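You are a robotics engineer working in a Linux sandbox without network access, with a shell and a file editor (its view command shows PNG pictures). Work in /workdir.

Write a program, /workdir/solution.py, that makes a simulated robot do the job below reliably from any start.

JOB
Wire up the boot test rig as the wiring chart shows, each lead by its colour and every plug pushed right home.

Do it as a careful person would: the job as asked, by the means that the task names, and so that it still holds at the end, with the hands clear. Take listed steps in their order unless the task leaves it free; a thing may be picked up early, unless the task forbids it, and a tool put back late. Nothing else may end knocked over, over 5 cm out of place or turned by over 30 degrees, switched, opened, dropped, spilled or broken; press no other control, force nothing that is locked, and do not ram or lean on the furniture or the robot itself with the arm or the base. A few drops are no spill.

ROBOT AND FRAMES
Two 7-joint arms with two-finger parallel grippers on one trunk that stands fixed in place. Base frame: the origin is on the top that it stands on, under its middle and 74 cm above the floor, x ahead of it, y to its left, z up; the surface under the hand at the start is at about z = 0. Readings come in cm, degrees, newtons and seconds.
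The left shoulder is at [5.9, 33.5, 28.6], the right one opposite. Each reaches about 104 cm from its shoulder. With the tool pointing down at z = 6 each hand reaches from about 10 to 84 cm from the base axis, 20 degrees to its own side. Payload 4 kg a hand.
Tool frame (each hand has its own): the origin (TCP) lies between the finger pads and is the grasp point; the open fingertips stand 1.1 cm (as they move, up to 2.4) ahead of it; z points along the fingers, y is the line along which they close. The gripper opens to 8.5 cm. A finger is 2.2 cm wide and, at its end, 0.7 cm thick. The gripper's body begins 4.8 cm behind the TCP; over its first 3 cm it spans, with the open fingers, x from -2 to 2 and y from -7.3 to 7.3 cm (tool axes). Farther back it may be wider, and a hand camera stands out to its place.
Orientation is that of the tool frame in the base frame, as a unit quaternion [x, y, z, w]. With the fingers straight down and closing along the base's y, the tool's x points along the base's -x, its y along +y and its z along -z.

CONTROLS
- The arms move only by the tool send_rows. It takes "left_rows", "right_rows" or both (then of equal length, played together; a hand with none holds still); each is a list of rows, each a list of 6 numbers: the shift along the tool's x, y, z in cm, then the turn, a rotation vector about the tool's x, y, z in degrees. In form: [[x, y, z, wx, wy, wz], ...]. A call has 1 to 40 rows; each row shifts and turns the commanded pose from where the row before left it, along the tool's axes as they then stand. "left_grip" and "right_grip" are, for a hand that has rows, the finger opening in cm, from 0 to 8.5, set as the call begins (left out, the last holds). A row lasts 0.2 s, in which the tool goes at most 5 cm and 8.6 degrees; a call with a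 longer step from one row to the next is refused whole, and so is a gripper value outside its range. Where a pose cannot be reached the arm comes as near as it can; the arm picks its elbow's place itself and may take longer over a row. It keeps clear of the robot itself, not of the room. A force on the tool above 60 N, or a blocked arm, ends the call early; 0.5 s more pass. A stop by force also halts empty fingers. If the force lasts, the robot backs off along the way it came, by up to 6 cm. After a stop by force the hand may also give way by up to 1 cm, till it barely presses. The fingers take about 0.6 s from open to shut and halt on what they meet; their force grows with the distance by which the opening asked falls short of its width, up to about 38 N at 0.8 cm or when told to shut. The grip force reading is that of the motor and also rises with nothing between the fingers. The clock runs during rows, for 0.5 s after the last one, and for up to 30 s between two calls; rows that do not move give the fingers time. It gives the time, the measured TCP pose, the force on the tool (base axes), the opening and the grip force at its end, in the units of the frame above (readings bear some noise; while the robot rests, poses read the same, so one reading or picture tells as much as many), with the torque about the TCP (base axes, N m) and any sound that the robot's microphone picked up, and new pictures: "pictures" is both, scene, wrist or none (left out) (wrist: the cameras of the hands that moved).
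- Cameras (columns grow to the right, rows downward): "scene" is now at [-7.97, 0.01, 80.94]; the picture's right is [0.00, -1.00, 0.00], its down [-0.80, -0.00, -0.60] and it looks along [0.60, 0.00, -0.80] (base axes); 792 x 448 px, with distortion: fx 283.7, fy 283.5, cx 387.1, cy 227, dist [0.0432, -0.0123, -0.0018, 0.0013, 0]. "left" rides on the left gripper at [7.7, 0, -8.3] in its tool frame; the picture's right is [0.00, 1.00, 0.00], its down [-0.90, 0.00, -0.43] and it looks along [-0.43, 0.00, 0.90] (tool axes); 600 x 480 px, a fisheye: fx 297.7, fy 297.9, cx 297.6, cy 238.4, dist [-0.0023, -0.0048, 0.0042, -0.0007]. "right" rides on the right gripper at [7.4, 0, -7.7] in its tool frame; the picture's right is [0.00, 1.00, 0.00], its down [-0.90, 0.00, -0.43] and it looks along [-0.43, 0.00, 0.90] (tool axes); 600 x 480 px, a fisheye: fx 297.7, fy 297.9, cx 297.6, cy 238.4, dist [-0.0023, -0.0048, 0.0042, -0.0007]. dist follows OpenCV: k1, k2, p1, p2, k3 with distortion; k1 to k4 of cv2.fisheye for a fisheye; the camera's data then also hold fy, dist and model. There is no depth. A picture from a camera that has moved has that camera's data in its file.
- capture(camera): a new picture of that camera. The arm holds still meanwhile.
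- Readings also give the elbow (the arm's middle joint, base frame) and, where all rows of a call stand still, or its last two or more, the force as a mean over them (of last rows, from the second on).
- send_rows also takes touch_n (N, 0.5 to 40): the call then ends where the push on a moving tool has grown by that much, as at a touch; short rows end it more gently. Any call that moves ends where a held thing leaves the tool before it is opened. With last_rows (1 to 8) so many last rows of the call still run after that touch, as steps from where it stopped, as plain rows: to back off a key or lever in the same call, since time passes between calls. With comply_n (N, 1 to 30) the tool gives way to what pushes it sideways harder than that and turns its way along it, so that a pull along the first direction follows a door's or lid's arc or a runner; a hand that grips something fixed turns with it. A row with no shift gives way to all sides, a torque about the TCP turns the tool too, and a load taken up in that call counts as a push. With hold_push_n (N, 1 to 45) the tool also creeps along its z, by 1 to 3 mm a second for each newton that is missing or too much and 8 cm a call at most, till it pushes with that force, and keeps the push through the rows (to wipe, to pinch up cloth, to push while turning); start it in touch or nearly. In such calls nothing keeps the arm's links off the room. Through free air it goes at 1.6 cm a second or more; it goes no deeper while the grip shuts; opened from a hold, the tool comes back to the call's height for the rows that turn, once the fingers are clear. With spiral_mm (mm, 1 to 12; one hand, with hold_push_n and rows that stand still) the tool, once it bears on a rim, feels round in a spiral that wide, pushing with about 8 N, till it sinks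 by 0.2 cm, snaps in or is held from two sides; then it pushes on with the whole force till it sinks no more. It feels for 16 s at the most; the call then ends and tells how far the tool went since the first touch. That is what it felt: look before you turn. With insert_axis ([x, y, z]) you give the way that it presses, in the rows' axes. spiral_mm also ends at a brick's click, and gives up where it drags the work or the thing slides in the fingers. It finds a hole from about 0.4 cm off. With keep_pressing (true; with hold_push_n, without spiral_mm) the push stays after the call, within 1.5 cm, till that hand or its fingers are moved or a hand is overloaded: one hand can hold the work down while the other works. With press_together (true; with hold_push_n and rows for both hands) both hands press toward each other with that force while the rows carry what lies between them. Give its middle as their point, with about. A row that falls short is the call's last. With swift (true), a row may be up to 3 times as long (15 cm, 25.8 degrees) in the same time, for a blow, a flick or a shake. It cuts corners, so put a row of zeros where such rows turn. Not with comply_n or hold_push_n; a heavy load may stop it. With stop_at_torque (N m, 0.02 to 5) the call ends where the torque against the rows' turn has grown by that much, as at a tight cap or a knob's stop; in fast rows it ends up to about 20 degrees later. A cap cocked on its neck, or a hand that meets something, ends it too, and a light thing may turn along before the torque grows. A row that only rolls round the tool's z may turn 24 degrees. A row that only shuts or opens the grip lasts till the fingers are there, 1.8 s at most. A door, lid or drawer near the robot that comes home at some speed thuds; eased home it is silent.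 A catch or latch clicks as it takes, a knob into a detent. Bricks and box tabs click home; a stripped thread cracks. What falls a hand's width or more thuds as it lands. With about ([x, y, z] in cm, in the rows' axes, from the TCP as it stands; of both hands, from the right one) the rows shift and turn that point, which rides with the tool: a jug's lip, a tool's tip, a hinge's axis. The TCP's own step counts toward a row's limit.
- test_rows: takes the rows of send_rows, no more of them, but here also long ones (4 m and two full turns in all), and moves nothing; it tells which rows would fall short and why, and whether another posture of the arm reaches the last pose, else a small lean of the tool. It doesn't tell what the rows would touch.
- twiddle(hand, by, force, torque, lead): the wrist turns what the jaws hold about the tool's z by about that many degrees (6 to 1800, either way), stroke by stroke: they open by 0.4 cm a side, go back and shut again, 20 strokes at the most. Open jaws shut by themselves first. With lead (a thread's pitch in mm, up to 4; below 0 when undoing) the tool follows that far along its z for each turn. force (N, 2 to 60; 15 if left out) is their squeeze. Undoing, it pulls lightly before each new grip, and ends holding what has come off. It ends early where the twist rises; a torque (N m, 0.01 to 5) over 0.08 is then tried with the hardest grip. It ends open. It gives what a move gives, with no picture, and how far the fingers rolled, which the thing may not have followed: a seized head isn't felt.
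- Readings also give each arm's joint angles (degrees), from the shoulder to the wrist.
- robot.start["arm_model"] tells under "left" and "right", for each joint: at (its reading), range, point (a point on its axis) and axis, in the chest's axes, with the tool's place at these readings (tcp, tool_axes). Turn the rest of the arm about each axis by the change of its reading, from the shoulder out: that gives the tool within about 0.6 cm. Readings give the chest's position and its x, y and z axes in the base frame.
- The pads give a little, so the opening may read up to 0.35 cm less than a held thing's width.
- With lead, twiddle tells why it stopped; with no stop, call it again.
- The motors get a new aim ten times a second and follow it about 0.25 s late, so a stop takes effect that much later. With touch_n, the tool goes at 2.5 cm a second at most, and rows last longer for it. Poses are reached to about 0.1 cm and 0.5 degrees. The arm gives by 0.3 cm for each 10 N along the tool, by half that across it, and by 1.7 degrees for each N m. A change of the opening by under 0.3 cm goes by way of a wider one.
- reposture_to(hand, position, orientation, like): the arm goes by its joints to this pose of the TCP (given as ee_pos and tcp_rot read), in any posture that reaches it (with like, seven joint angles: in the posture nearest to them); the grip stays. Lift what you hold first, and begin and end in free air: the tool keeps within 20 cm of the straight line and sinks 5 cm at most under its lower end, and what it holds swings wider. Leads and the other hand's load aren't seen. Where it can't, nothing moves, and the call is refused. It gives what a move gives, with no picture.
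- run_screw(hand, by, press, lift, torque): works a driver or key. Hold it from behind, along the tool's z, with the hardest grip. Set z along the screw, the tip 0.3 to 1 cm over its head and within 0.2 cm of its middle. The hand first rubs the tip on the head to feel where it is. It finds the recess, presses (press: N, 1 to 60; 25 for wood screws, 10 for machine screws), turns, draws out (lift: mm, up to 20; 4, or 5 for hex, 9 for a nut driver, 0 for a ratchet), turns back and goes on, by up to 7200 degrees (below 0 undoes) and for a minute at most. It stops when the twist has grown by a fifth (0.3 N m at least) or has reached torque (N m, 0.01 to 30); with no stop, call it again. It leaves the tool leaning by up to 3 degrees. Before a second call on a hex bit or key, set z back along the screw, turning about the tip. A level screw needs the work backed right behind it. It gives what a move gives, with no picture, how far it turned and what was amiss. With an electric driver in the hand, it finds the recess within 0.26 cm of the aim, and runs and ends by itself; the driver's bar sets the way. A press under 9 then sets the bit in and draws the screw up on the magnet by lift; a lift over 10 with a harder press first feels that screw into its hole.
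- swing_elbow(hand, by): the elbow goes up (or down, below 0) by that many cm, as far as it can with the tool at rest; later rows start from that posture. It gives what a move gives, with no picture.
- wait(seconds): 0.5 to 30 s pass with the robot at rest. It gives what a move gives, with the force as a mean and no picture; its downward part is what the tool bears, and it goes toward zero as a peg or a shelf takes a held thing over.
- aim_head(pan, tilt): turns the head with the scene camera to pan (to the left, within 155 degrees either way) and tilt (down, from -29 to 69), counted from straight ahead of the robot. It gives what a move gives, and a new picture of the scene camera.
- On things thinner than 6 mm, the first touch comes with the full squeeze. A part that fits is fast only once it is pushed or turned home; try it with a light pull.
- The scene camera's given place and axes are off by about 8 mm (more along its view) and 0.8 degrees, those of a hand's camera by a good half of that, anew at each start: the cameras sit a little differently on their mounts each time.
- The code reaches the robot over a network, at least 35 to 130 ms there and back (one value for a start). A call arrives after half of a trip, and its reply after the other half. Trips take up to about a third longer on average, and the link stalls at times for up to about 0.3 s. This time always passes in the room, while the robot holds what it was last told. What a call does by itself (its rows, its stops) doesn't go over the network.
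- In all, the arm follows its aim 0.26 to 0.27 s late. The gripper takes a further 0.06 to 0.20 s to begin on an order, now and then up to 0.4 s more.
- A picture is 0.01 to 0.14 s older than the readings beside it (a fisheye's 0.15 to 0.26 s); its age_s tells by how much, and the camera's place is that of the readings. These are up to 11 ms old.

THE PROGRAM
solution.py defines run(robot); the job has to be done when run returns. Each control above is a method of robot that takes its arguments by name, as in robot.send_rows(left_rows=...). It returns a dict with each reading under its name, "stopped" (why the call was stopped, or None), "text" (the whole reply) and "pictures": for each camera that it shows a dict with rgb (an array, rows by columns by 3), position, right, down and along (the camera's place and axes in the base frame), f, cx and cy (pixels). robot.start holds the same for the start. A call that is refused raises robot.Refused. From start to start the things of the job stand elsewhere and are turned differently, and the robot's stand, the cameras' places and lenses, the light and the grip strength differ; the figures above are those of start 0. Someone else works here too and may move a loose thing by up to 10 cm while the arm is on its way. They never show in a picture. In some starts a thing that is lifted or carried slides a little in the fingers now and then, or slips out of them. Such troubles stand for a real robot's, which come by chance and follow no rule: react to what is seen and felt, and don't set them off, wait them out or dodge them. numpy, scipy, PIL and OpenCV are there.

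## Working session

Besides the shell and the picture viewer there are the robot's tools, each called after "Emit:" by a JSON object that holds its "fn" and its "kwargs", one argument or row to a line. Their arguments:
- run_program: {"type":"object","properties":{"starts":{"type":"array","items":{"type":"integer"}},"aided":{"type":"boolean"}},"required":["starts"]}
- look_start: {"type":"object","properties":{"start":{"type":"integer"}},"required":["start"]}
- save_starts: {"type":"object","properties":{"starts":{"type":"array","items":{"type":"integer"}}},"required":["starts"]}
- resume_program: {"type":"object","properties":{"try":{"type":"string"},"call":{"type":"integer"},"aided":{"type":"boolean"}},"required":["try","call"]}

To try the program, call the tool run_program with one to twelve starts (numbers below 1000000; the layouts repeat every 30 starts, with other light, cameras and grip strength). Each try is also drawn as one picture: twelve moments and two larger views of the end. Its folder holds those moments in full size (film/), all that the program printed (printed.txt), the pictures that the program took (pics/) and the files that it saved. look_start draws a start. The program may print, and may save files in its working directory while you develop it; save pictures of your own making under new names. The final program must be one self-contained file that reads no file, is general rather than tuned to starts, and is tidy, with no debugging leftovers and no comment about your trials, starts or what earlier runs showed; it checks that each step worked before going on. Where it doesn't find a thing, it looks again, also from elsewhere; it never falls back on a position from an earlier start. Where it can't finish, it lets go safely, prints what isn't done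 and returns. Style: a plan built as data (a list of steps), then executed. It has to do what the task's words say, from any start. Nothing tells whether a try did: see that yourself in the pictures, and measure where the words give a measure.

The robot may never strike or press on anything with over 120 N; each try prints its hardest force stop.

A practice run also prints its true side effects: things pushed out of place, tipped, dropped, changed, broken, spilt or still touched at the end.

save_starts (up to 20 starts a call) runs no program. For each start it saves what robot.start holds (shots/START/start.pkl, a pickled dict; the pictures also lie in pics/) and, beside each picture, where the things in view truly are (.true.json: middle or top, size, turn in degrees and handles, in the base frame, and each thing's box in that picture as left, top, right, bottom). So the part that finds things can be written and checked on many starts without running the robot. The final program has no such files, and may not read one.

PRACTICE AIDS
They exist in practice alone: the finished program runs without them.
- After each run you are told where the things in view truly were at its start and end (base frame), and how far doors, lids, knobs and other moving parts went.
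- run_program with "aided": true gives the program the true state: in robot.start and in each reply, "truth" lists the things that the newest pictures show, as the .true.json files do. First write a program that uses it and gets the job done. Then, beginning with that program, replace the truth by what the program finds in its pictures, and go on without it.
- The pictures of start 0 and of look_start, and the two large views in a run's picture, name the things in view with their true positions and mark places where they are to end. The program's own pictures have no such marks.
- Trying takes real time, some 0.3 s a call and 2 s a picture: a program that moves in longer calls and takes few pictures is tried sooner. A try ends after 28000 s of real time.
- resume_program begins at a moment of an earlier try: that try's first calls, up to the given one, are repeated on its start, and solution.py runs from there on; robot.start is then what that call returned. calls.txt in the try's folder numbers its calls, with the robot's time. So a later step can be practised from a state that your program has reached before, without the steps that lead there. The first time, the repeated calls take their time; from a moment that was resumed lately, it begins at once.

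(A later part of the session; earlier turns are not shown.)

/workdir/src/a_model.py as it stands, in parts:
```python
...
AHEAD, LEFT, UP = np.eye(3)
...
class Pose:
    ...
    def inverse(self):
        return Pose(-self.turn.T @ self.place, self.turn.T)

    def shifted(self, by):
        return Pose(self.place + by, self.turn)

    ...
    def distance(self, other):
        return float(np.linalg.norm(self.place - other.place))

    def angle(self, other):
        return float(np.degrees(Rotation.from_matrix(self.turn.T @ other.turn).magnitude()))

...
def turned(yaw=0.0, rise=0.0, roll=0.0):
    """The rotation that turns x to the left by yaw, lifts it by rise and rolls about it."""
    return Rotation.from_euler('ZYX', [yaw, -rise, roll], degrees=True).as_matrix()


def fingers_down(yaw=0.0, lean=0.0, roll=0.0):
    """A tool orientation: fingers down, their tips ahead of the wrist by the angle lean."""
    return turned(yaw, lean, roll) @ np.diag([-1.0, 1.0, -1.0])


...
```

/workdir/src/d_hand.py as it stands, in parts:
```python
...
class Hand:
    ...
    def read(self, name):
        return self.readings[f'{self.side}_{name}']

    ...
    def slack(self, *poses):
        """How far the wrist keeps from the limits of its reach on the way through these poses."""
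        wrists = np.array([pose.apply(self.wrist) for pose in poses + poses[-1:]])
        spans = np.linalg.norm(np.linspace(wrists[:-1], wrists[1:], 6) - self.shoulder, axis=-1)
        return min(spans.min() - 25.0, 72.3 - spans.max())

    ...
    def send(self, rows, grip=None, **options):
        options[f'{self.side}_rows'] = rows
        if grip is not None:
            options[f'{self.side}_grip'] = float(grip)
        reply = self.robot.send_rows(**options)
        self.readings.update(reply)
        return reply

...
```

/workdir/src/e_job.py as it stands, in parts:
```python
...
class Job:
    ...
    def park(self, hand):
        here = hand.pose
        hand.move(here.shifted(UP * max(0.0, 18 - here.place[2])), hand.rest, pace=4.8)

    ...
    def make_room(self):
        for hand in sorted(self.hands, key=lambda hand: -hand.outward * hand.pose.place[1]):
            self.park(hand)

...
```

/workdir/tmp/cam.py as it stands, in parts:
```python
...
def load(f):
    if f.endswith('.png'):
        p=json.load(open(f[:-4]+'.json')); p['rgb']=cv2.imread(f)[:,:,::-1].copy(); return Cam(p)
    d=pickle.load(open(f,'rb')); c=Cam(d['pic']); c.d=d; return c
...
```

```bash
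cd /workdir; cat runs/008_start7/printed.txt | cut -c1-600; ls runs/008_start7 | head -20
```

```text
ELBOW right [17.62, -48.27, 66.26]
slack 9.88130499151891
slack 13.530262565620568
slack 14.336543439019472
slack 10.700199932131376
slack 10.757880897203002
slack 10.131806542748407
slack 12.813586269432065
slack 13.72920769776718
slack 11.466212991050753
slack 11.417145584256616
RIG [39.25 -4.5   0.  ] [39.97 -4.44  0.04] -0.06835819706515198 {'left': 24, 'right': 22} [array([-0.06,  0.49, -0.22]), array([0.11, 0.05, 0.23])]
{'stopped': None, 'text': 'right hand would fall short: row 17, 18, 19, 20, 21, 22, 23, 24 (row 17: joint 7 at its end (1 is at the shoulder); short by 0.8 cm and 7.0 degrees; another posture of the arm reaches the last pose)', 'right hand would fall short': 'row 17, 18, 19, 20, 21, 22, 23, 24 (row 17: joint 7 at its end (1 is at the shoulder); short by 0.8 cm and 7.0 degrees; another posture of the arm reaches the last pose)', 'truth': [{'name': 'black lead', 'centre': [23.4, 20.9, 0.2], 'corners': [[32.0, 23.5, 0.6], [19.7, 25.4, 0.2], [17.9, 18.9, 0.2], [29.9, 14.8, 0.6]], 'top_z': 0.6}, {'
{'stopped': None, 'text': 'every row is in reach', 'every row is in reach': '', 'truth': [{'name': 'black lead', 'centre': [23.4, 20.9, 0.2], 'corners': [[32.0, 23.5, 0.6], [19.7, 25.4, 0.2], [17.9, 18.9, 0.2], [29.9, 14.8, 0.6]], 'top_z': 0.6}, {'name': 'black banana plug', 'centre': [34.3, 23.0, 0.6], 'size': [1.2, 1.2, 5.2], 'yaw': -103.0, 'tilt': 90, 'foot_top_z': [0.0, 1.2]}, {'name': 'black banana plug', 'centre': [32.2, 14.2, 0.6], 'size': [1.2, 1.2, 5.2], 'yaw': -103.0, 'tilt': 90, 'foot_top_z': [0.0, 1.2]}, {'name': 'red lead', 'centre': [23.4, -7.2, 0.2], 'corners': [[32.1, -9.7, 0.6
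SEEN 12 [([27.5, -27.2, 0.4], 33.0, 90, [0.0, 0.8]), ([32.4, -34.7, 0.5], 33.0, 90, [0.0, 0.9])]
CONNECT white wide charger 5V [ 33.52 -33.98   0.5 ] 33 ('right', 0, np.float64(3.9))
ELBOW right [20.92, -53.21, 62.5]
ELBOW right [20.51, -53.12, 62.61]
ELBOW right [26.51, -52.32, 60.01]
ELBOW right [27.36, -52.52, 58.98]
touch at [-0.01  0.04 -0.15]
ELBOW right [27.53, -52.31, 59.25]
ELBOW right [27.53, -52.31, 59.25]
ELBOW right [27.53, -52.31, 59.25]
   in hand 14 true-est [ 0.03 -0.04 -0.  ] 0 90 w 1.61
ELBOW right [19.78, -51.78, 63.43]
ELBOW right [19.78, -51.78, 63.43]
   in hand 15 true-est [ 0.05  0.05 -0.07] 0 93 w 1.61
ELBOW right [22.54, -52.53, 62.25]
ELBOW right [22.26, -52.18, 62.41]
   in hand 16 true-est [-0.03 -0.04 -0.03] 0 94 w 1.61
ELBOW right [24.52, -53.62, 60.09]
PUSH snap [ 0.06 -0.08 -0.03] stopped in row 2 (right hand): it sank and bears again, or is held from two sides; the commanded pose is now the measured one 65.7
ELBOW right [24.52, -53.62, 60.09]
   in hand 17 true-est [ 0.04  0.02 -0.01] 0 89 w 1.61
ELBOW right [24.57, -53.9, 60.16]
tug True [ 0.05 -0.08 -0.03]
ELBOW right [24.57, -53.9, 60.16]
ELBOW right [15.38, -51.54, 65.24]
SEEN 18 [([27.5, -27.2, 0.4], 33.0, 90, [0.0, 0.8])]
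CONNECT white slim meter IN [ 28.7  -26.42   0.4 ] 33 ('left', 12, 1.0)
SETBACK the left arm fell short of its aim
SEEN 19 [([24.1, -4.4, 0.5], -2.0, 88, [0.0, 1.0]), ([23.6, -13.4, 0.5], -4.0, 90, [0.0, 0.9])]
CONNECT blue slim tester USB [25.53 -4.45  0.5 ] -2 ('left', 12, 0.0)
touch at [ 0.01 -0.04  0.11]
   in hand 21 true-est [ 0.    0.06 -0.  ] 0 88 w 1.29
   in hand 22 true-est [-0.02 -0.03 -0.03] 0 88 w 1.29
   in hand 23 true-est [ 0.05 -0.01 -0.05] 0 88 w 1.29
PUSH None [ 0.2  -0.43 -0.16] stopped in row 2 (left hand): the held thing left the tool; the commanded pose is now the measured one 106.2
   in hand 24 true-est [-0.51  0.38 -0.28] 0 102 w 0.0
tug False [-0.33 -0.43 -0.17]
SEEN 25 [([23.9, -14.7, 0.5], -56.0, 88, [0.0, 1.0])]
CONNECT blue wide meter OUT [ 24.64 -15.8    0.5 ] -56 ('left', 12, 0.0)
touch at [ 0.06 -0.01 -0.14]
   in hand 27 true-est [ 0.06 -0.04 -0.  ] -1 88 w 1.58
   in hand 28 true-est [ 0.05 -0.02 -0.04] -1 88 w 1.58
   in hand 29 true-est [ 0.07 -0.06 -0.06] -1 89 w 1.58
PUSH snap [-0.04 -0.08  0.08] stopped in row 2 (left hand): it sank and bears again, or is held from two sides; the commanded pose is now the measured one 133.9
   in hand 30 true-est [0.01 0.02 0.08] 0 83 w 1.58
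tug True [-0.04 -0.08  0.08]
SEEN 31 [([32.1, -0.4, 0.6], 14.0, 90, [0.0, 1.2]), ([34.4, -9.1, 0.6], 14.0, 90, [0.0, 1.2])]
CONNECT red banana tester + [35.37 -8.86  0.6 ] 14 ('left', 12, 0.0)
touch at [-0.11 -0.06 -0.09]
   in hand 33 true-est [-0.01  0.02  0.11] 0 91 w 1.2
   in hand 34 true-est [-0.05 -0.01  0.1 ] 0 91 w 1.2
   in hand 35 true-est [-0.03  0.05  0.12] 0 91 w 1.2
PUSH snap [ 0.08 -0.05 -0.17] stopped in row 2 (left hand): it sank and bears again, or is held from two sides; the commanded pose is now the measured one 160.2
   in hand 36 true-est [-0.07 -0.01  0.13] 0 89 w 1.17
tug True [ 0.09 -0.05 -0.17]
SEEN 37 [([32.1, -0.1, 0.6], 9.0, 90, [-0.1, 1.4])]
CONNECT red banana supply + [33.09  0.06  0.6 ] 9 ('left', 12, 0.0)
touch at [ 0.05 -0.07 -0.07]
   in hand 39 true-est [-0.01 -0.01 -0.  ] 0 90 w 1.16
   in hand 40 true-est [-0.04 -0.05 -0.07] 0 91 w 1.16
   in hand 41 true-est [ 0.05 -0.04 -0.07] 0 91 w 1.16
PUSH snap [ 0.   -0.05 -0.14] stopped in row 2 (left hand): it sank and bears again, or is held from two sides; the commanded pose is now the measured one 186.3
   in hand 42 true-est [ 0.01 -0.01  0.09] 0 89 w 1.16
tug True [ 0.   -0.05 -0.14]
SEEN 43 [([34.3, 23.0, 0.6], -13.0, 90, [0.0, 1.2]), ([32.2, 14.2, 0.6], -13.0, 90, [0.0, 1.2])]
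CONNECT black banana supply - [35.27 22.78  0.6 ] -13 ('right', 12, 1.0)
SETBACK the right arm fell short of its aim
Traceback (most recent call last):
  File "solution.py", line 601, in run
    job.connect(*min(pairs, key=lambda pn: pn[0].pose.distance(job.seat(pn[1])) + 100 * (job.grasp_for(*pn) is None)))
    ~~~~~~~~~~~^^^^^^^^^^^^^^^^^^^^^^^^^^^^^^^^^^^^^^^^^^^^^^^^^^^^^^^^^^^^^^^^^^^^^^^^^^^^^^^^^^^^^^^^^^^^^^^^^^^^^^^
  File "solution.py", line 510, in connect
    hand.move(pick.shifted(UP * 13), pick.shifted(UP * 6), grip=opening)
    ~~~~~~~~~^^^^^^^^^^^^^^^^^^^^^^^^^^^^^^^^^^^^^^^^^^^^^^^^^^^^^^^^^^^
  File "solution.py", line 390, in move
    raise Setback(f'the {self.side} arm fell short of its aim')
<run_path>.Setback: the right arm fell short of its aim

During handling of the above exception, another exception occurred:

Traceback (most recent call last):
  File "solution.py", line 604, in run
    job.working.grip(3); job.working.move(job.working.pose.shifted(UP * 10))
                         ~~~~~~~~~~~~~~~~^^^^^^^^^^^^^^^^^^^^^^^^^^^^^^^^^^^
  File "solution.py", line 390, in move
    raise Setback(f'the {self.side} arm fell short of its aim')
<run_path>.Setback: the right arm fell short of its aim
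calls.txt
film
film.png
pics
printed.txt
snap_001.pkl
snap_002.pkl
snap_003.pkl
snap_004.pkl
snap_005.pkl
snap_006.pkl
snap_007.pkl
snap_008.pkl
snap_009.pkl
snap_010.pkl
snap_011.pkl
snap_012.pkl
snap_013.pkl
snap_014.pkl
snap_015.pkl
```

```bash
cd /workdir; cat runs/008_start2/printed.txt | cut -c1-300; python -c "
import pickle
s=pickle.load(open('shots/0/start.pkl','rb'))
print(s.keys()); print(s['arm_model']); print(s['text'])
"
```

```text
ELBOW right [17.3, -48.42, 65.9]
slack 9.900427282074588
slack 11.222103095905297
slack 11.8336502309701
slack 12.297405229502658
slack 12.374713826885454
slack 10.283511252449216
slack 10.638640590726972
slack 11.002019101462828
slack 13.06663179172942
slack 13.056594060384008
RIG [34.75 -3.5   0.  ] [35.05 -4.52  0.07] 0.0006488918683657766 {'left': 25, 'right': 22} [array([ 0.14, -0.38, -0.64]), array([-0.19,  0.36,  0.17])]
{'stopped': None, 'text': 'right hand would fall short: row 17, 18, 19, 20, 21, 22, 23, 24 (row 17: joint 7 at its end (1 is at the shoulder); short by 0.8 cm and 6.0 degrees; another posture of the arm reaches the last pose)', 'right hand would fall short': 'row 17, 18, 19, 20, 21, 22, 23, 24 (row 
{'stopped': None, 'text': 'every row is in reach', 'every row is in reach': '', 'truth': [{'name': 'black lead', 'centre': [19.5, 21.3, 0.2], 'corners': [[27.7, 25.1, 0.6], [15.3, 25.3, 0.2], [14.4, 18.6, 0.2], [26.8, 16.1, 0.6]], 'top_z': 0.6}, {'name': 'black banana plug', 'centre': [30.1, 24.9, 0
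SEEN 12 [([27.4, -25.6, 0.4], 14.0, 90, [0.0, 0.8]), ([29.6, -34.3, 0.5], 14.0, 90, [0.0, 0.9])]
CONNECT white slim meter IN [ 28.79 -25.25   0.4 ] 14 ('left', 12, 1.0)
touch at [-0.01 -0.07 -0.08]
   in hand 14 true-est [-0.02 -0.02 -0.01] 0 90 w 1.32
   in hand 15 true-est [-0.03 -0.02  0.04] 0 90 w 1.32
   in hand 16 true-est [0.01 0.02 0.04] 0 90 w 1.32
PUSH snap [-0.08  0.01 -0.04] stopped in row 2 (left hand): it sank and bears again, or is held from two sides; the commanded pose is now the measured one 74.7
   in hand 17 true-est [-0.03  0.01  0.27] 0 80 w 1.28
tug True [-0.09  0.01 -0.04]
SEEN 18 [([29.6, -34.3, 0.5], 12.0, 90, [0.0, 0.9])]
CONNECT white wide charger 5V [ 30.9  -34.02   0.5 ] 12 None
SEEN 19 [([21.1, -6.0, 0.4], 3.0, 90, [0.0, 0.8]), ([21.7, -15.0, 0.5], 3.0, 90, [0.0, 0.9])]
CONNECT blue slim tester USB [22.53 -5.93  0.4 ] 3 ('left', 12, 0.0)
touch at [-0.05  0.22 -0.1 ]
   in hand 21 true-est [ 0.01  0.05 -0.  ] 1 90 w 1.32
   in hand 22 true-est [ 0.    0.02 -0.  ] 1 89 w 1.32
   in hand 23 true-est [-0.01  0.    0.05] 1 89 w 1.32
PUSH snap [-0.11 -0.   -0.3 ] stopped in row 2 (left hand): it sank and bears again, or is held from two sides; the commanded pose is now the measured one 104.3
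   in hand 24 true-est [-0.    0.02  0.33] 0 86 w 1.28
tug True [-0.12 -0.01 -0.3 ]
SEEN 25 [([22.0, -15.2, 0.5], -17.0, 90, [0.0, 0.9])]
CONNECT blue wide meter OUT [ 23.27 -15.59   0.5 ] -17 ('left', 12, 0.0)
touch at [ 0.1   0.08 -0.16]
   in hand 27 true-est [ 0.04 -0.07  0.  ] 0 90 w 1.62
   in hand 28 true-est [ 0.05 -0.01 -0.02] -1 90 w 1.62
   in hand 29 true-est [ 0.08  0.03 -0.04] -1 90 w 1.62
PUSH snap [-0.14 -0.01  0.04] stopped in row 2 (left hand): it sank and bears again, or is held from two sides; the commanded pose is now the measured one 130.7
   in hand 30 true-est [0.03 0.03 0.07] 0 84 w 1.62
tug True [-0.14 -0.01  0.04]
SEEN 31 [([25.1, 10.0, 0.6], -8.0, 90, [0.0, 1.2]), ([23.8, 1.1, 0.6], -8.0, 90, [0.0, 1.2])]
CONNECT red banana supply + [26.09  9.86  0.6 ] -8 ('right', 12, 1.0)
touch at [ 0.02  0.02 -0.08]
   in hand 33 true-est [-0.   -0.02  0.  ] 0 90 w 1.18
   in hand 34 true-est [-0.01  0.02 -0.  ] 0 90 w 1.18
   in hand 35 true-est [ 0.01 -0.03  0.04] 0 90 w 1.18
PUSH snap [ 0.01  0.   -0.17] stopped in row 2 (right hand): it sank and bears again, or is held from two sides; the commanded pose is now the measured one 162.7
   in hand 36 true-est [-0.06  0.02  0.1 ] 0 90 w 1.18
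tug True [ 0.01  0.   -0.17]
SEEN 37 [([24.0, 0.4, 0.6], -33.0, 90, [-0.1, 1.3])]
CONNECT red banana tester + [24.84 -0.14  0.6 ] -33 ('right', 12, 0.0)
touch at [-0.01  0.16 -0.1 ]
   in hand 39 true-est [0.   0.05 0.  ] 1 91 w 1.16
   in hand 40 true-est [-0.04  0.02  0.  ] 0 92 w 1.16
   in hand 41 true-est [-0.03 -0.02 -0.  ] 0 91 w 1.16
PUSH snap [-0.03  0.03 -0.19] stopped in row 2 (right hand): it sank and bears again, or is held from two sides; the commanded pose is now the measured one 189.7
   in hand 42 true-est [-0.02 -0.02  0.12] 0 89 w 1.16
tug True [-0.04  0.03 -0.19]
SEEN 43 [([30.1, 24.9, 0.6], -5.0, 90, [0.0, 1.2]), ([29.2, 15.9, 0.6], -5.0, 90, [0.0, 1.2])]
CONNECT black banana supply - [31.1  24.81  0.6 ] -5 ('right', 12, 0.0)
touch at [ 0.16 -0.04 -0.08]
   in hand 45 true-est [-0.01  0.01  0.09] 0 91 w 1.21
   in hand 46 true-est [-0.01  0.03  0.09] 0 91 w 1.21
   in hand 47 true-est [0.01 0.01 0.06] 0 91 w 1.21
PUSH snap [-0.    0.01 -0.22] stopped in row 2 (right hand): it sank and bears again, or is held from two sides; the commanded pose is now the measured one 217.5
   in hand 48 true-est [-0.05  0.01  0.16] 0 90 w 1.16
tug True [-0.    0.01 -0.22]
SEEN 49 [([29.2, 15.6, 0.6], -2.0, 90, [-0.2, 1.4])]
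CONNECT black banana tester - [30.2  15.57  0.6 ] -2 ('right', 12, 0.0)
touch at [ 0.07  0.12 -0.09]
   in hand 51 true-est [ 0.2  -0.06  0.11] 0 91 w 1.2
   in hand 52 true-est [ 0.23 -0.04  0.14] 0 91 w 1.2
   in hand 53 true-est [ 0.22 -0.05  0.07] 0 91 w 1.2
PUSH snap [-0.2   0.04 -0.2 ] stopped in row 2 (right hand): it sank and bears again, or is held from two sides; the commanded pose is now the measured one 243.1
   in hand 54 true-est [ 0.16 -0.02  0.13] 0 90 w 1.2
tug True [-0.2   0.04 -0.2 ]
dict_keys(['stopped', 'text', 'time', 'left_ee_pos', 'left_tcp_rot', 'left_force', 'left_torque', 'left_grip_width', 'left_grasp_force', 'left_joint angles', 'left_elbow', 'right_ee_pos', 'right_tcp_rot', 'right_force', 'right_torque', 'right_grip_width', 'right_grasp_force', 'right_joint angles', 'right_elbow', 'chest position', 'chest axes', 'head pan, tilt', 'pictures', 'arm_model'])
{'left': {'at': [-9.92, 19.8, -48.44, 86.09, 14.87, 80.79, 140.79], 'range': [[-175.0, 175.0], [-126.0, 126.0], [-175.0, 175.0], [2.0, 145.0], [-175.0, 175.0], [-117.0, 117.0], [-175.0, 175.0]], 'point': [[6.0, 33.0, -12.83], [5.91, 33.53, 0.0], [12.82, 35.38, 19.8], [19.47, 36.12, 39.75], [35.04, 22.62, 36.58], [43.13, 15.99, 34.88], [43.11, 15.98, 18.14]], 'axis': [[0.0, 0.0, -1.0], [-0.1723, 0.985, 0.0], [0.3336, 0.0583, 0.9409], [0.5792, 0.7748, -0.2534], [0.7648, -0.6241, -0.1601], [0.6322, 0.7748, -0.0001], [-0.0001, 0.0, -1.0]], 'slides': [False, False, False, False, False, False, False], 'tcp': [43.11, 15.98, 3.93], 'tool_axes': [[-1.0, 0.0001, 0.0001], [0.0001, 1.0, 0.0], [-0.0001, 0.0, -1.0]]}, 'right': {'at': [-21.69, 31.95, -59.36, 84.13, 27.59, 79.48, 141.17], 'range': [[-175.0, 175.0], [-126.0, 126.0], [-175.0, 175.0], [2.0, 145.0], [-175.0, 175.0], [-117.0, 117.0], [-175.0, 175.0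]], 'point': [[6.0, -33.0, -12.83], [5.8, -33.5, 0.0], [15.91, -38.21, 17.85], [25.94, -41.85, 36.0], [41.6, -28.53, 32.5], [49.71, -21.99, 30.58], [49.72, -21.97, 13.83]], 'axis': [[0.0, 0.0, 1.0], [0.3697, 0.9292, 0.0], [-0.4917, 0.1956, -0.8485], [-0.4899, 0.7434, 0.4553], [-0.7664, -0.6162, 0.1816], [-0.6267, 0.7793, -0.0002], [-0.001, -0.0005, 1.0]], 'slides': [False, False, False, False, False, False, False], 'tcp': [49.73, -21.96, -0.37], 'tool_axes': [[-1.0, 0.0005, -0.001], [0.0005, 1.0, 0.0005], [0.001, 0.0005, -1.0]]}}
time: 0.0
left_ee_pos: [43.1, 15.98, 32.52]
left_tcp_rot: [0.0, 1.0, 0.0, 0.0]
left_force: [-0.5, -0.2, -0.2]
left_torque: [0.0, -0.01, 0.02]
left_grip_width: 8.51
left_grasp_force: 0.2
left_joint angles: [-9.9, 19.8, -48.4, 86.1, 14.9, 80.8, 140.8]
left_elbow: [19.34, 35.85, 68.47]
right_ee_pos: [49.73, -21.96, 28.2]
right_tcp_rot: [0.0, 1.0, 0.0, 0.001]
right_force: [-0.1, 0.1, -0.2]
right_torque: [0.0, -0.01, 0.02]
right_grip_width: 8.52
right_grasp_force: 0.1
right_joint angles: [-21.7, 32.0, -59.4, 84.1, 27.6, 79.5, 141.2]
right_elbow: [26.01, -41.7, 64.65]
chest position: [-0.01, -0.01, 28.57]
chest axes: [[1.0, 0.0, 0.0], [0.0, 1.0, 0.0], [0.0, 0.0, 1.0]]
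head pan, tilt: [0.1, 53.2]
```

```bash
cd /workdir; head -c 2500 runs/008_start7/calls.txt; echo; tail -5 runs/008_start7/calls.txt | cut -c1-400; ls runs/008_start7/pics | head; ls runs/008_start7/film; cat runs/008_start7/pics/$(ls runs/008_start7/pics | grep json | sed -n 20p) | head -50
```

```text
1 1.6 s send_rows
2 4.0 s send_rows
3 5.2 s aim_head
4 8.5 s send_rows
5 9.3 s send_rows
6 10.9 s send_rows
7 11.7 s send_rows
8 14.2 s send_rows
9 15.0 s send_rows
10 16.4 s send_rows
11 17.2 s send_rows
12 18.8 s send_rows
13 19.6 s send_rows
14 23.7 s send_rows
15 27.4 s send_rows
16 28.2 s send_rows
17 30.0 s send_rows
18 30.8 s send_rows
19 33.2 s send_rows
20 34.0 s send_rows
21 35.4 s send_rows
22 36.2 s send_rows
23 37.8 s send_rows
24 38.6 s send_rows
25 41.5 s test_rows
26 41.6 s test_rows
27 43.0 s send_rows
28 43.8 s send_rows
29 46.6 s send_rows
30 47.4 s send_rows
31 50.0 s send_rows
32 50.8 s send_rows
33 52.0 s send_rows
34 54.1 s send_rows
35 54.9 s send_rows
36 56.0 s send_rows
37 56.8 s send_rows
38 59.2 s send_rows
39 60.0 s send_rows
40 61.0 s send_rows
41 61.8 s send_rows
42 65.7 s send_rows
43 66.5 s send_rows
44 68.2 s send_rows
45 69.7 s send_rows
46 71.5 s send_rows
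47 73.2 s send_rows
48 74.0 s send_rows
49 76.3 s send_rows
50 80.9 s send_rows
51 81.8 s send_rows
52 83.0 s send_rows
53 85.0 s send_rows
54 85.8 s send_rows
55 87.6 s send_rows
56 88.4 s send_rows
57 89.7 s send_rows
58 91.7 s send_rows
59 92.5 s send_rows
60 93.4 s send_rows
61 94.2 s send_rows
62 97.2 s send_rows
63 98.0 s send_rows
64 99.0 s send_rows
65 99.8 s send_rows
66 106.2 s send_rows
67 107.0 s send_rows
68 109.6 s send_rows
69 110.8 s send_rows
70 112.6 s send_rows
71 113.6 s send_rows
72 114.4 s send_rows
73 117.2 s send_rows
74 118.0 s send_rows
75 119.4 s send_rows
76 121.4 s send_rows
77 122.2 s send_rows
78 123.2 s send_rows
79 124.0 s send_rows
80 127.2 s send_rows
81 128.0 s send_rows
82 129.0 s send_rows
83 129.8 s send_rows
84 133.9 s send_rows
85 134.7 s send_rows
86 136.4 s send_rows
87 137.4 s send_rows
88 139.2 s send_rows
89 141.3 s send_rows
90 142.1 s send_rows
91 144.0 s send_rows
92 144.8 s send_rows
93 145.9 s send_rows
94 147.9 s send_rows
95 148.7 s send_rows
96 149.7 s send_rows
97 150.5 s send_rows
98 152.6 s send_rows
99 153.4 s send_rows
100 154.4 s send_rows
101 155.2 s send_rows
102 160.2 s send_rows
103 161.0 s send_rows
104 162.6 s send_rows
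105 163.6 s send_rows
106 165.3 s send_rows
107 166.6 s send_rows
108 167.4 s send_rows
109 169.2 s send_rows
110 170.0 s send_rows
111 171.2 s send_rows
112 173.2 s send_rows
113 174.0 s send_rows
114 175.2 s send_rows
115 176.0 s send_rows
116 178.8 s send_rows
117 179.6 s send_rows
118 180.6 s send_rows
119 181.4 s send_rows
120 186.3 s send_rows
121 187.1 s send_rows
122 188.6 s send_
126 193.6 s send_rows
127 196.3 s send_rows
128 199.1 s send_rows
129 200.1 s send_rows
130 201.1 s send_rows
000_left.json
000_left.png
000_right.json
000_right.png
000_scene.json
000_scene.png
003_scene.json
003_scene.png
005_left.json
005_left.png
00_0s.png
01_16s.png
02_30s.png
03_47s.png
04_66s.png
05_81s.png
06_99s.png
07_113s.png
08_134s.png
09_160s.png
10_179s.png
11_201s.png
{"position": [29.19, -38.48, 15.31], "right": [-0.005, 1.0, 0.0033], "down": [0.9013, 0.0031, 0.4332], "along": [0.4332, 0.0051, -0.9013], "f": 297.7, "cx": 297.6, "cy": 238.4, "fy": 297.9, "dist": [-0.0023, -0.0048, 0.0042, -0.0007], "model": "fisheye", "age_s": 0.19}
```

View /workdir/runs/008_start7/film.png

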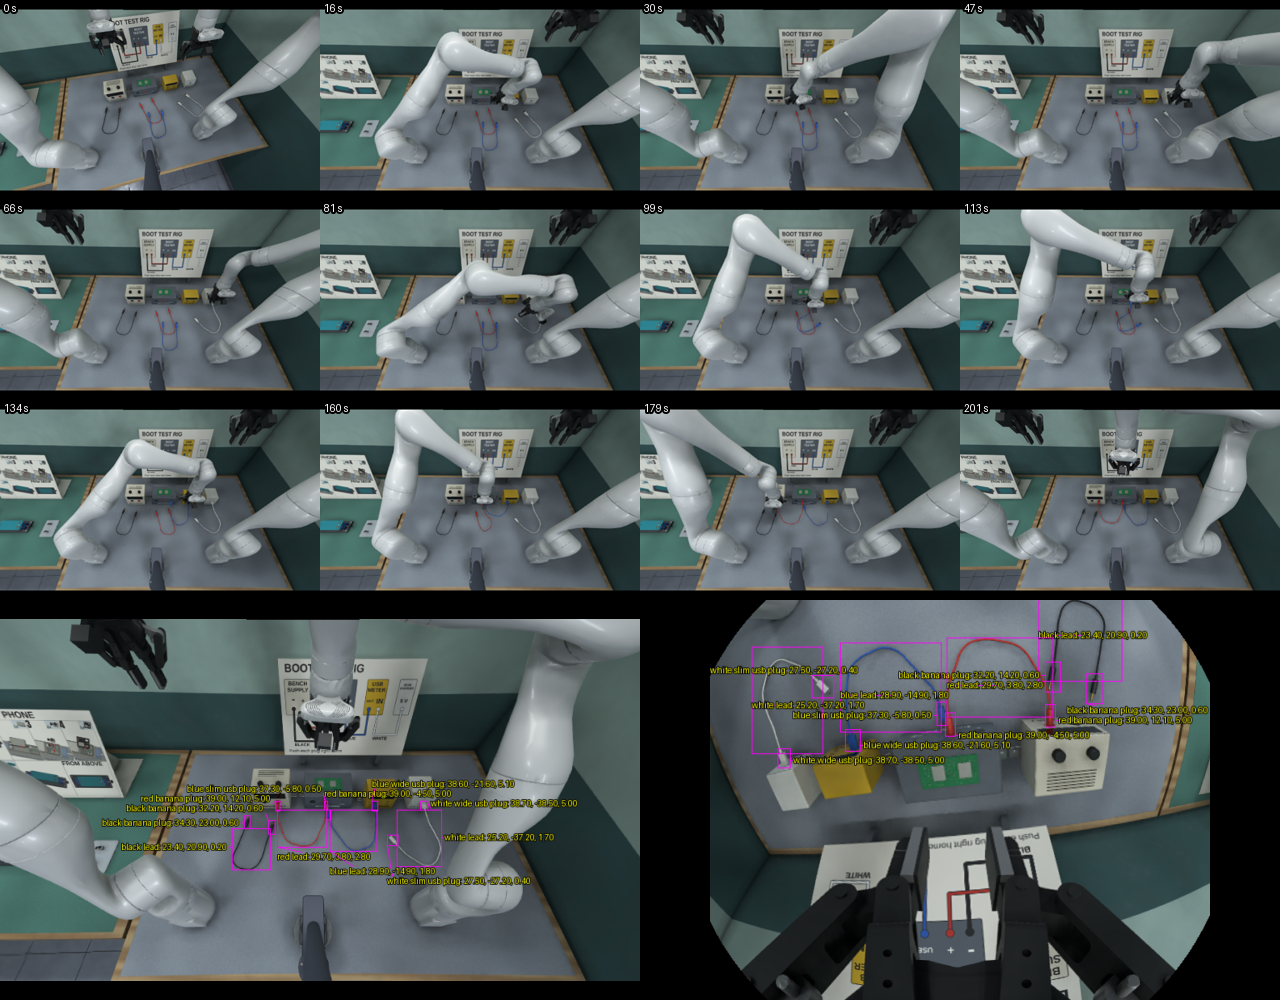

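```bash
cd /workdir; cat > tmp/exp_kin.py <<'EOF'

import pickle
np.set_printoptions(suppress=True, precision=1)
def long_rows(hand, poses):
    rows, start = [], hand.pose
    for pose in poses:
        step = start.inverse() @ pose
        rows.append([*step.place.tolist(), *Rotation.from_matrix(step.turn).as_rotvec(degrees=True).tolist()])
        start = pose
    return rows
def run(robot):
    job = Job(robot)
    job.make_room()
    L, R = job.hands
    for h in job.hands: print(h.side, h.read('joint angles'), h.read('elbow'))
    out = []
    for hand in job.hands:
        for flip in (0, 180):
          for x in (20, 27, 34, 41):
            for y in (-42, -34, -26, -16, 0, 16, 26, 34, 42):
                for yaw in (-40, 0, 40):
                    for lean in (0, 12):
                        if flip and (y * hand.outward < 0 or lean): continue
                        pick = Pose((x, y, 2.7), fingers_down(yaw, lean) @ turned(flip * 0.999 * hand.outward * -1))
                        if hand.slack(pick) < -2: continue
                        r = robot.test_rows(**{hand.side + '_rows': long_rows(hand, [pick.shifted(UP * 13), pick])})
                        out.append((hand.side, flip, x, y, yaw, lean, round(hand.slack(pick), 1), r['text']))
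                        print(*out[-1])
    pickle.dump(out, open('kin.pkl', 'wb'))
    for hand in job.hands:
        for x, y, yaw, lean in [(34, 20, 0, 12), (34, 0, 0, 12), (34, -20, 0, 12), (27, -26, 33, 12), (27, -26, -33, 12), (34, 0, 0, 12), (34, 20, 0, 12), (34, 30, 0, 0), (34, 30, -30, 0), (34, 30, 30, 0), (34, 0, 0, 12)]:
            pose = Pose((x, y * hand.outward, 22), fingers_down(yaw * hand.outward, lean))
            r = hand.send(hand.rows([pose], 4)[:40])
            print('MOVE', hand.side, x, y, yaw, lean, 'err', round(hand.pose.distance(pose), 2), round(hand.pose.angle(pose), 1), hand.read('joint angles'), hand.read('elbow'), r['stopped'], [k for k in r if k not in robot.start])
        job.park(hand)
        print('PARK', hand.read('joint angles'), hand.read('elbow'))
EOF
cat src/a_model.py src/b_rig.py src/d_hand.py src/e_job.py tmp/exp_kin.py > solution.py
```

```text
(no output)
```

Emit:
{"fn": "run_program", "kwargs": {
  "starts": [7],
  "aided": true
}}

```text
start 7: the program ran to its end; ended at 77 s after 406 calls; force stops 0; side effects: none; picture: runs/009_start7/film.png
truly, at the start (base frame, cm): black lead middle [23.4, 20.9, 0.2]; black banana plug middle [34.3, 23.0, 0.6], turned -103.0 degrees; black banana plug middle [32.2, 14.2, 0.6], turned -103.0 degrees; red lead middle [23.4, -7.2, 0.2]; red banana plug middle [32.1, -0.4, 0.6], turned -76.0 degrees; red banana plug middle [34.4, -9.1, 0.6], turned -76.0 degrees; blue lead middle [14.1, -8.3, 0.3]; blue slim usb plug middle [24.1, -4.4, 0.5], turned -92.0 degrees; blue wide usb plug middle [23.6, -13.4, 0.5], turned -94.0 degrees; white lead middle [21.7, -36.2, 0.2]; white slim usb plug middle [27.5, -27.2, 0.4], turned -57.0 degrees; white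 wide usb plug middle [32.4, -34.7, 0.5], turned -57.0 degrees
truly, at the end (base frame, cm): black lead middle [23.4, 20.9, 0.2]; black banana plug middle [34.3, 23.0, 0.6], turned -103.0 degrees; black banana plug middle [32.2, 14.2, 0.6], turned -103.0 degrees; red lead middle [23.4, -7.2, 0.2]; red banana plug middle [32.1, -0.4, 0.6], turned -76.0 degrees; red banana plug middle [34.4, -9.1, 0.6], turned -76.0 degrees; blue lead middle [14.1, -8.3, 0.3]; blue slim usb plug middle [24.1, -4.4, 0.5], turned -92.0 degrees; blue wide usb plug middle [23.6, -13.4, 0.5], turned -94.0 degrees; white lead middle [21.7, -36.2, 0.2]; white slim usb plug middle [27.5, -27.2, 0.4], turned -57.0 degrees; white wide usb plug middle [32.4, -34.7, 0.5], turned -57.0 degrees
0.66] None ["left joints allow a turn about the tool's z of"]
MOVE left 34 30 -30 0 err 0.13 0.5 [-61.5, 20.4, -84.5, 119.4, 23.8, 60.9, 175.2] [11.96, 45.92, 68.15] None ["left joints allow a turn about the tool's z of"]
MOVE left 34 30 30 0 err 0.07 0.3 [-55.3, 11.6, -69.9, 119.6, 13.2, 57.3, 128.4] [9.52, 39.92, 69.73] None ["left joints allow a turn about the tool's z of"]
MOVE left 34 0 0 12 err 0.19 0.2 [16.1, 28.2, -58.3, 102.9, 40.0, 63.1, 90.5] [24.84, 28.68, 65.75] None ["left joints allow a turn about the tool's z of"]
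PARK [-50.1, 18.9, -81.2, 63.2, 20.2, 112.2, 157.4] [13.26, 43.96, 68.59]
MOVE right 34 20 0 12 err 0.15 0.2 [122.8, -18.3, 77.4, 127.7, 34.1, 52.4, 115.2] [13.38, -42.81, 68.74] None ["right joints allow a turn about the tool's z of"]
MOVE right 34 0 0 12 err 0.18 0.2 [86.1, 20.0, 39.0, 105.0, -4.0, 51.4, 132.7] [7.5, -18.46, 67.89] None ["right joints allow a turn about the tool's z of"]
MOVE right 34 -20 0 12 err 0.08 0.5 [84.8, 42.4, 35.0, 66.9, -13.2, 70.2, 124.6] [9.25, -4.73, 59.52] None ["right joints allow a turn about the tool's z of"]
MOVE right 27 -26 33 12 err 0.22 0.5 [88.4, 53.8, 39.1, 43.9, -18.9, 90.5, 84.9] [7.34, 1.38, 53.14] None ["right joints allow a turn about the tool's z of"]
MOVE right 27 -26 -33 12 err 0.06 0.3 [87.1, 41.8, 26.5, 65.4, -11.2, 66.3, 148.3] [8.25, -4.92, 59.71] None ["right joints allow a turn about the tool's z of"]
MOVE right 34 0 0 12 err 0.12 0.5 [86.5, 19.6, 40.1, 105.5, -4.9, 51.2, 134.0] [7.67, -18.55, 68.35] None ["right joints allow a turn about the tool's z of"]
MOVE right 34 20 0 12 err 0.16 0.5 [79.1, -2.5, 47.1, 127.3, 12.0, 45.0, 140.0] [6.63, -34.56, 70.55] None ["right joints allow a turn about the tool's z of"]
MOVE right 34 30 0 0 err 0.12 0.3 [108.9, -8.7, 98.2, 122.8, 10.3, 56.2, 163.8] [9.2, -37.9, 70.53] None ["right joints allow a turn about the tool's z of"]
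MOVE right 34 30 -30 0 err 0.2 0.3 [112.3, -29.3, 81.4, 123.1, 32.3, 65.6, 163.2] [14.56, -51.2, 65.42] None ["right joints allow a turn about the tool's z of"]
MOVE right 34 30 30 0 err 0.09 0.3 [108.1, -14.7, 91.5, 122.9, 17.6, 57.9, 123.6] [10.27, -42.32, 69.29] None ["right joints allow a turn about the tool's z of"]
MOVE right 34 0 0 12 err 3.89 4.3 [175.5, -39.6, 92.9, 109.8, 52.1, 74.5, 77.0] [32.38, -34.28, 61.46] None ['right hand out of reach, approached as far as the arm can', "right joints allow a turn about the tool's z of"]
PARK [122.3, -28.3, 73.6, 66.8, 30.9, 117.4, 144.7] [17.17, -48.98, 65.77]
```

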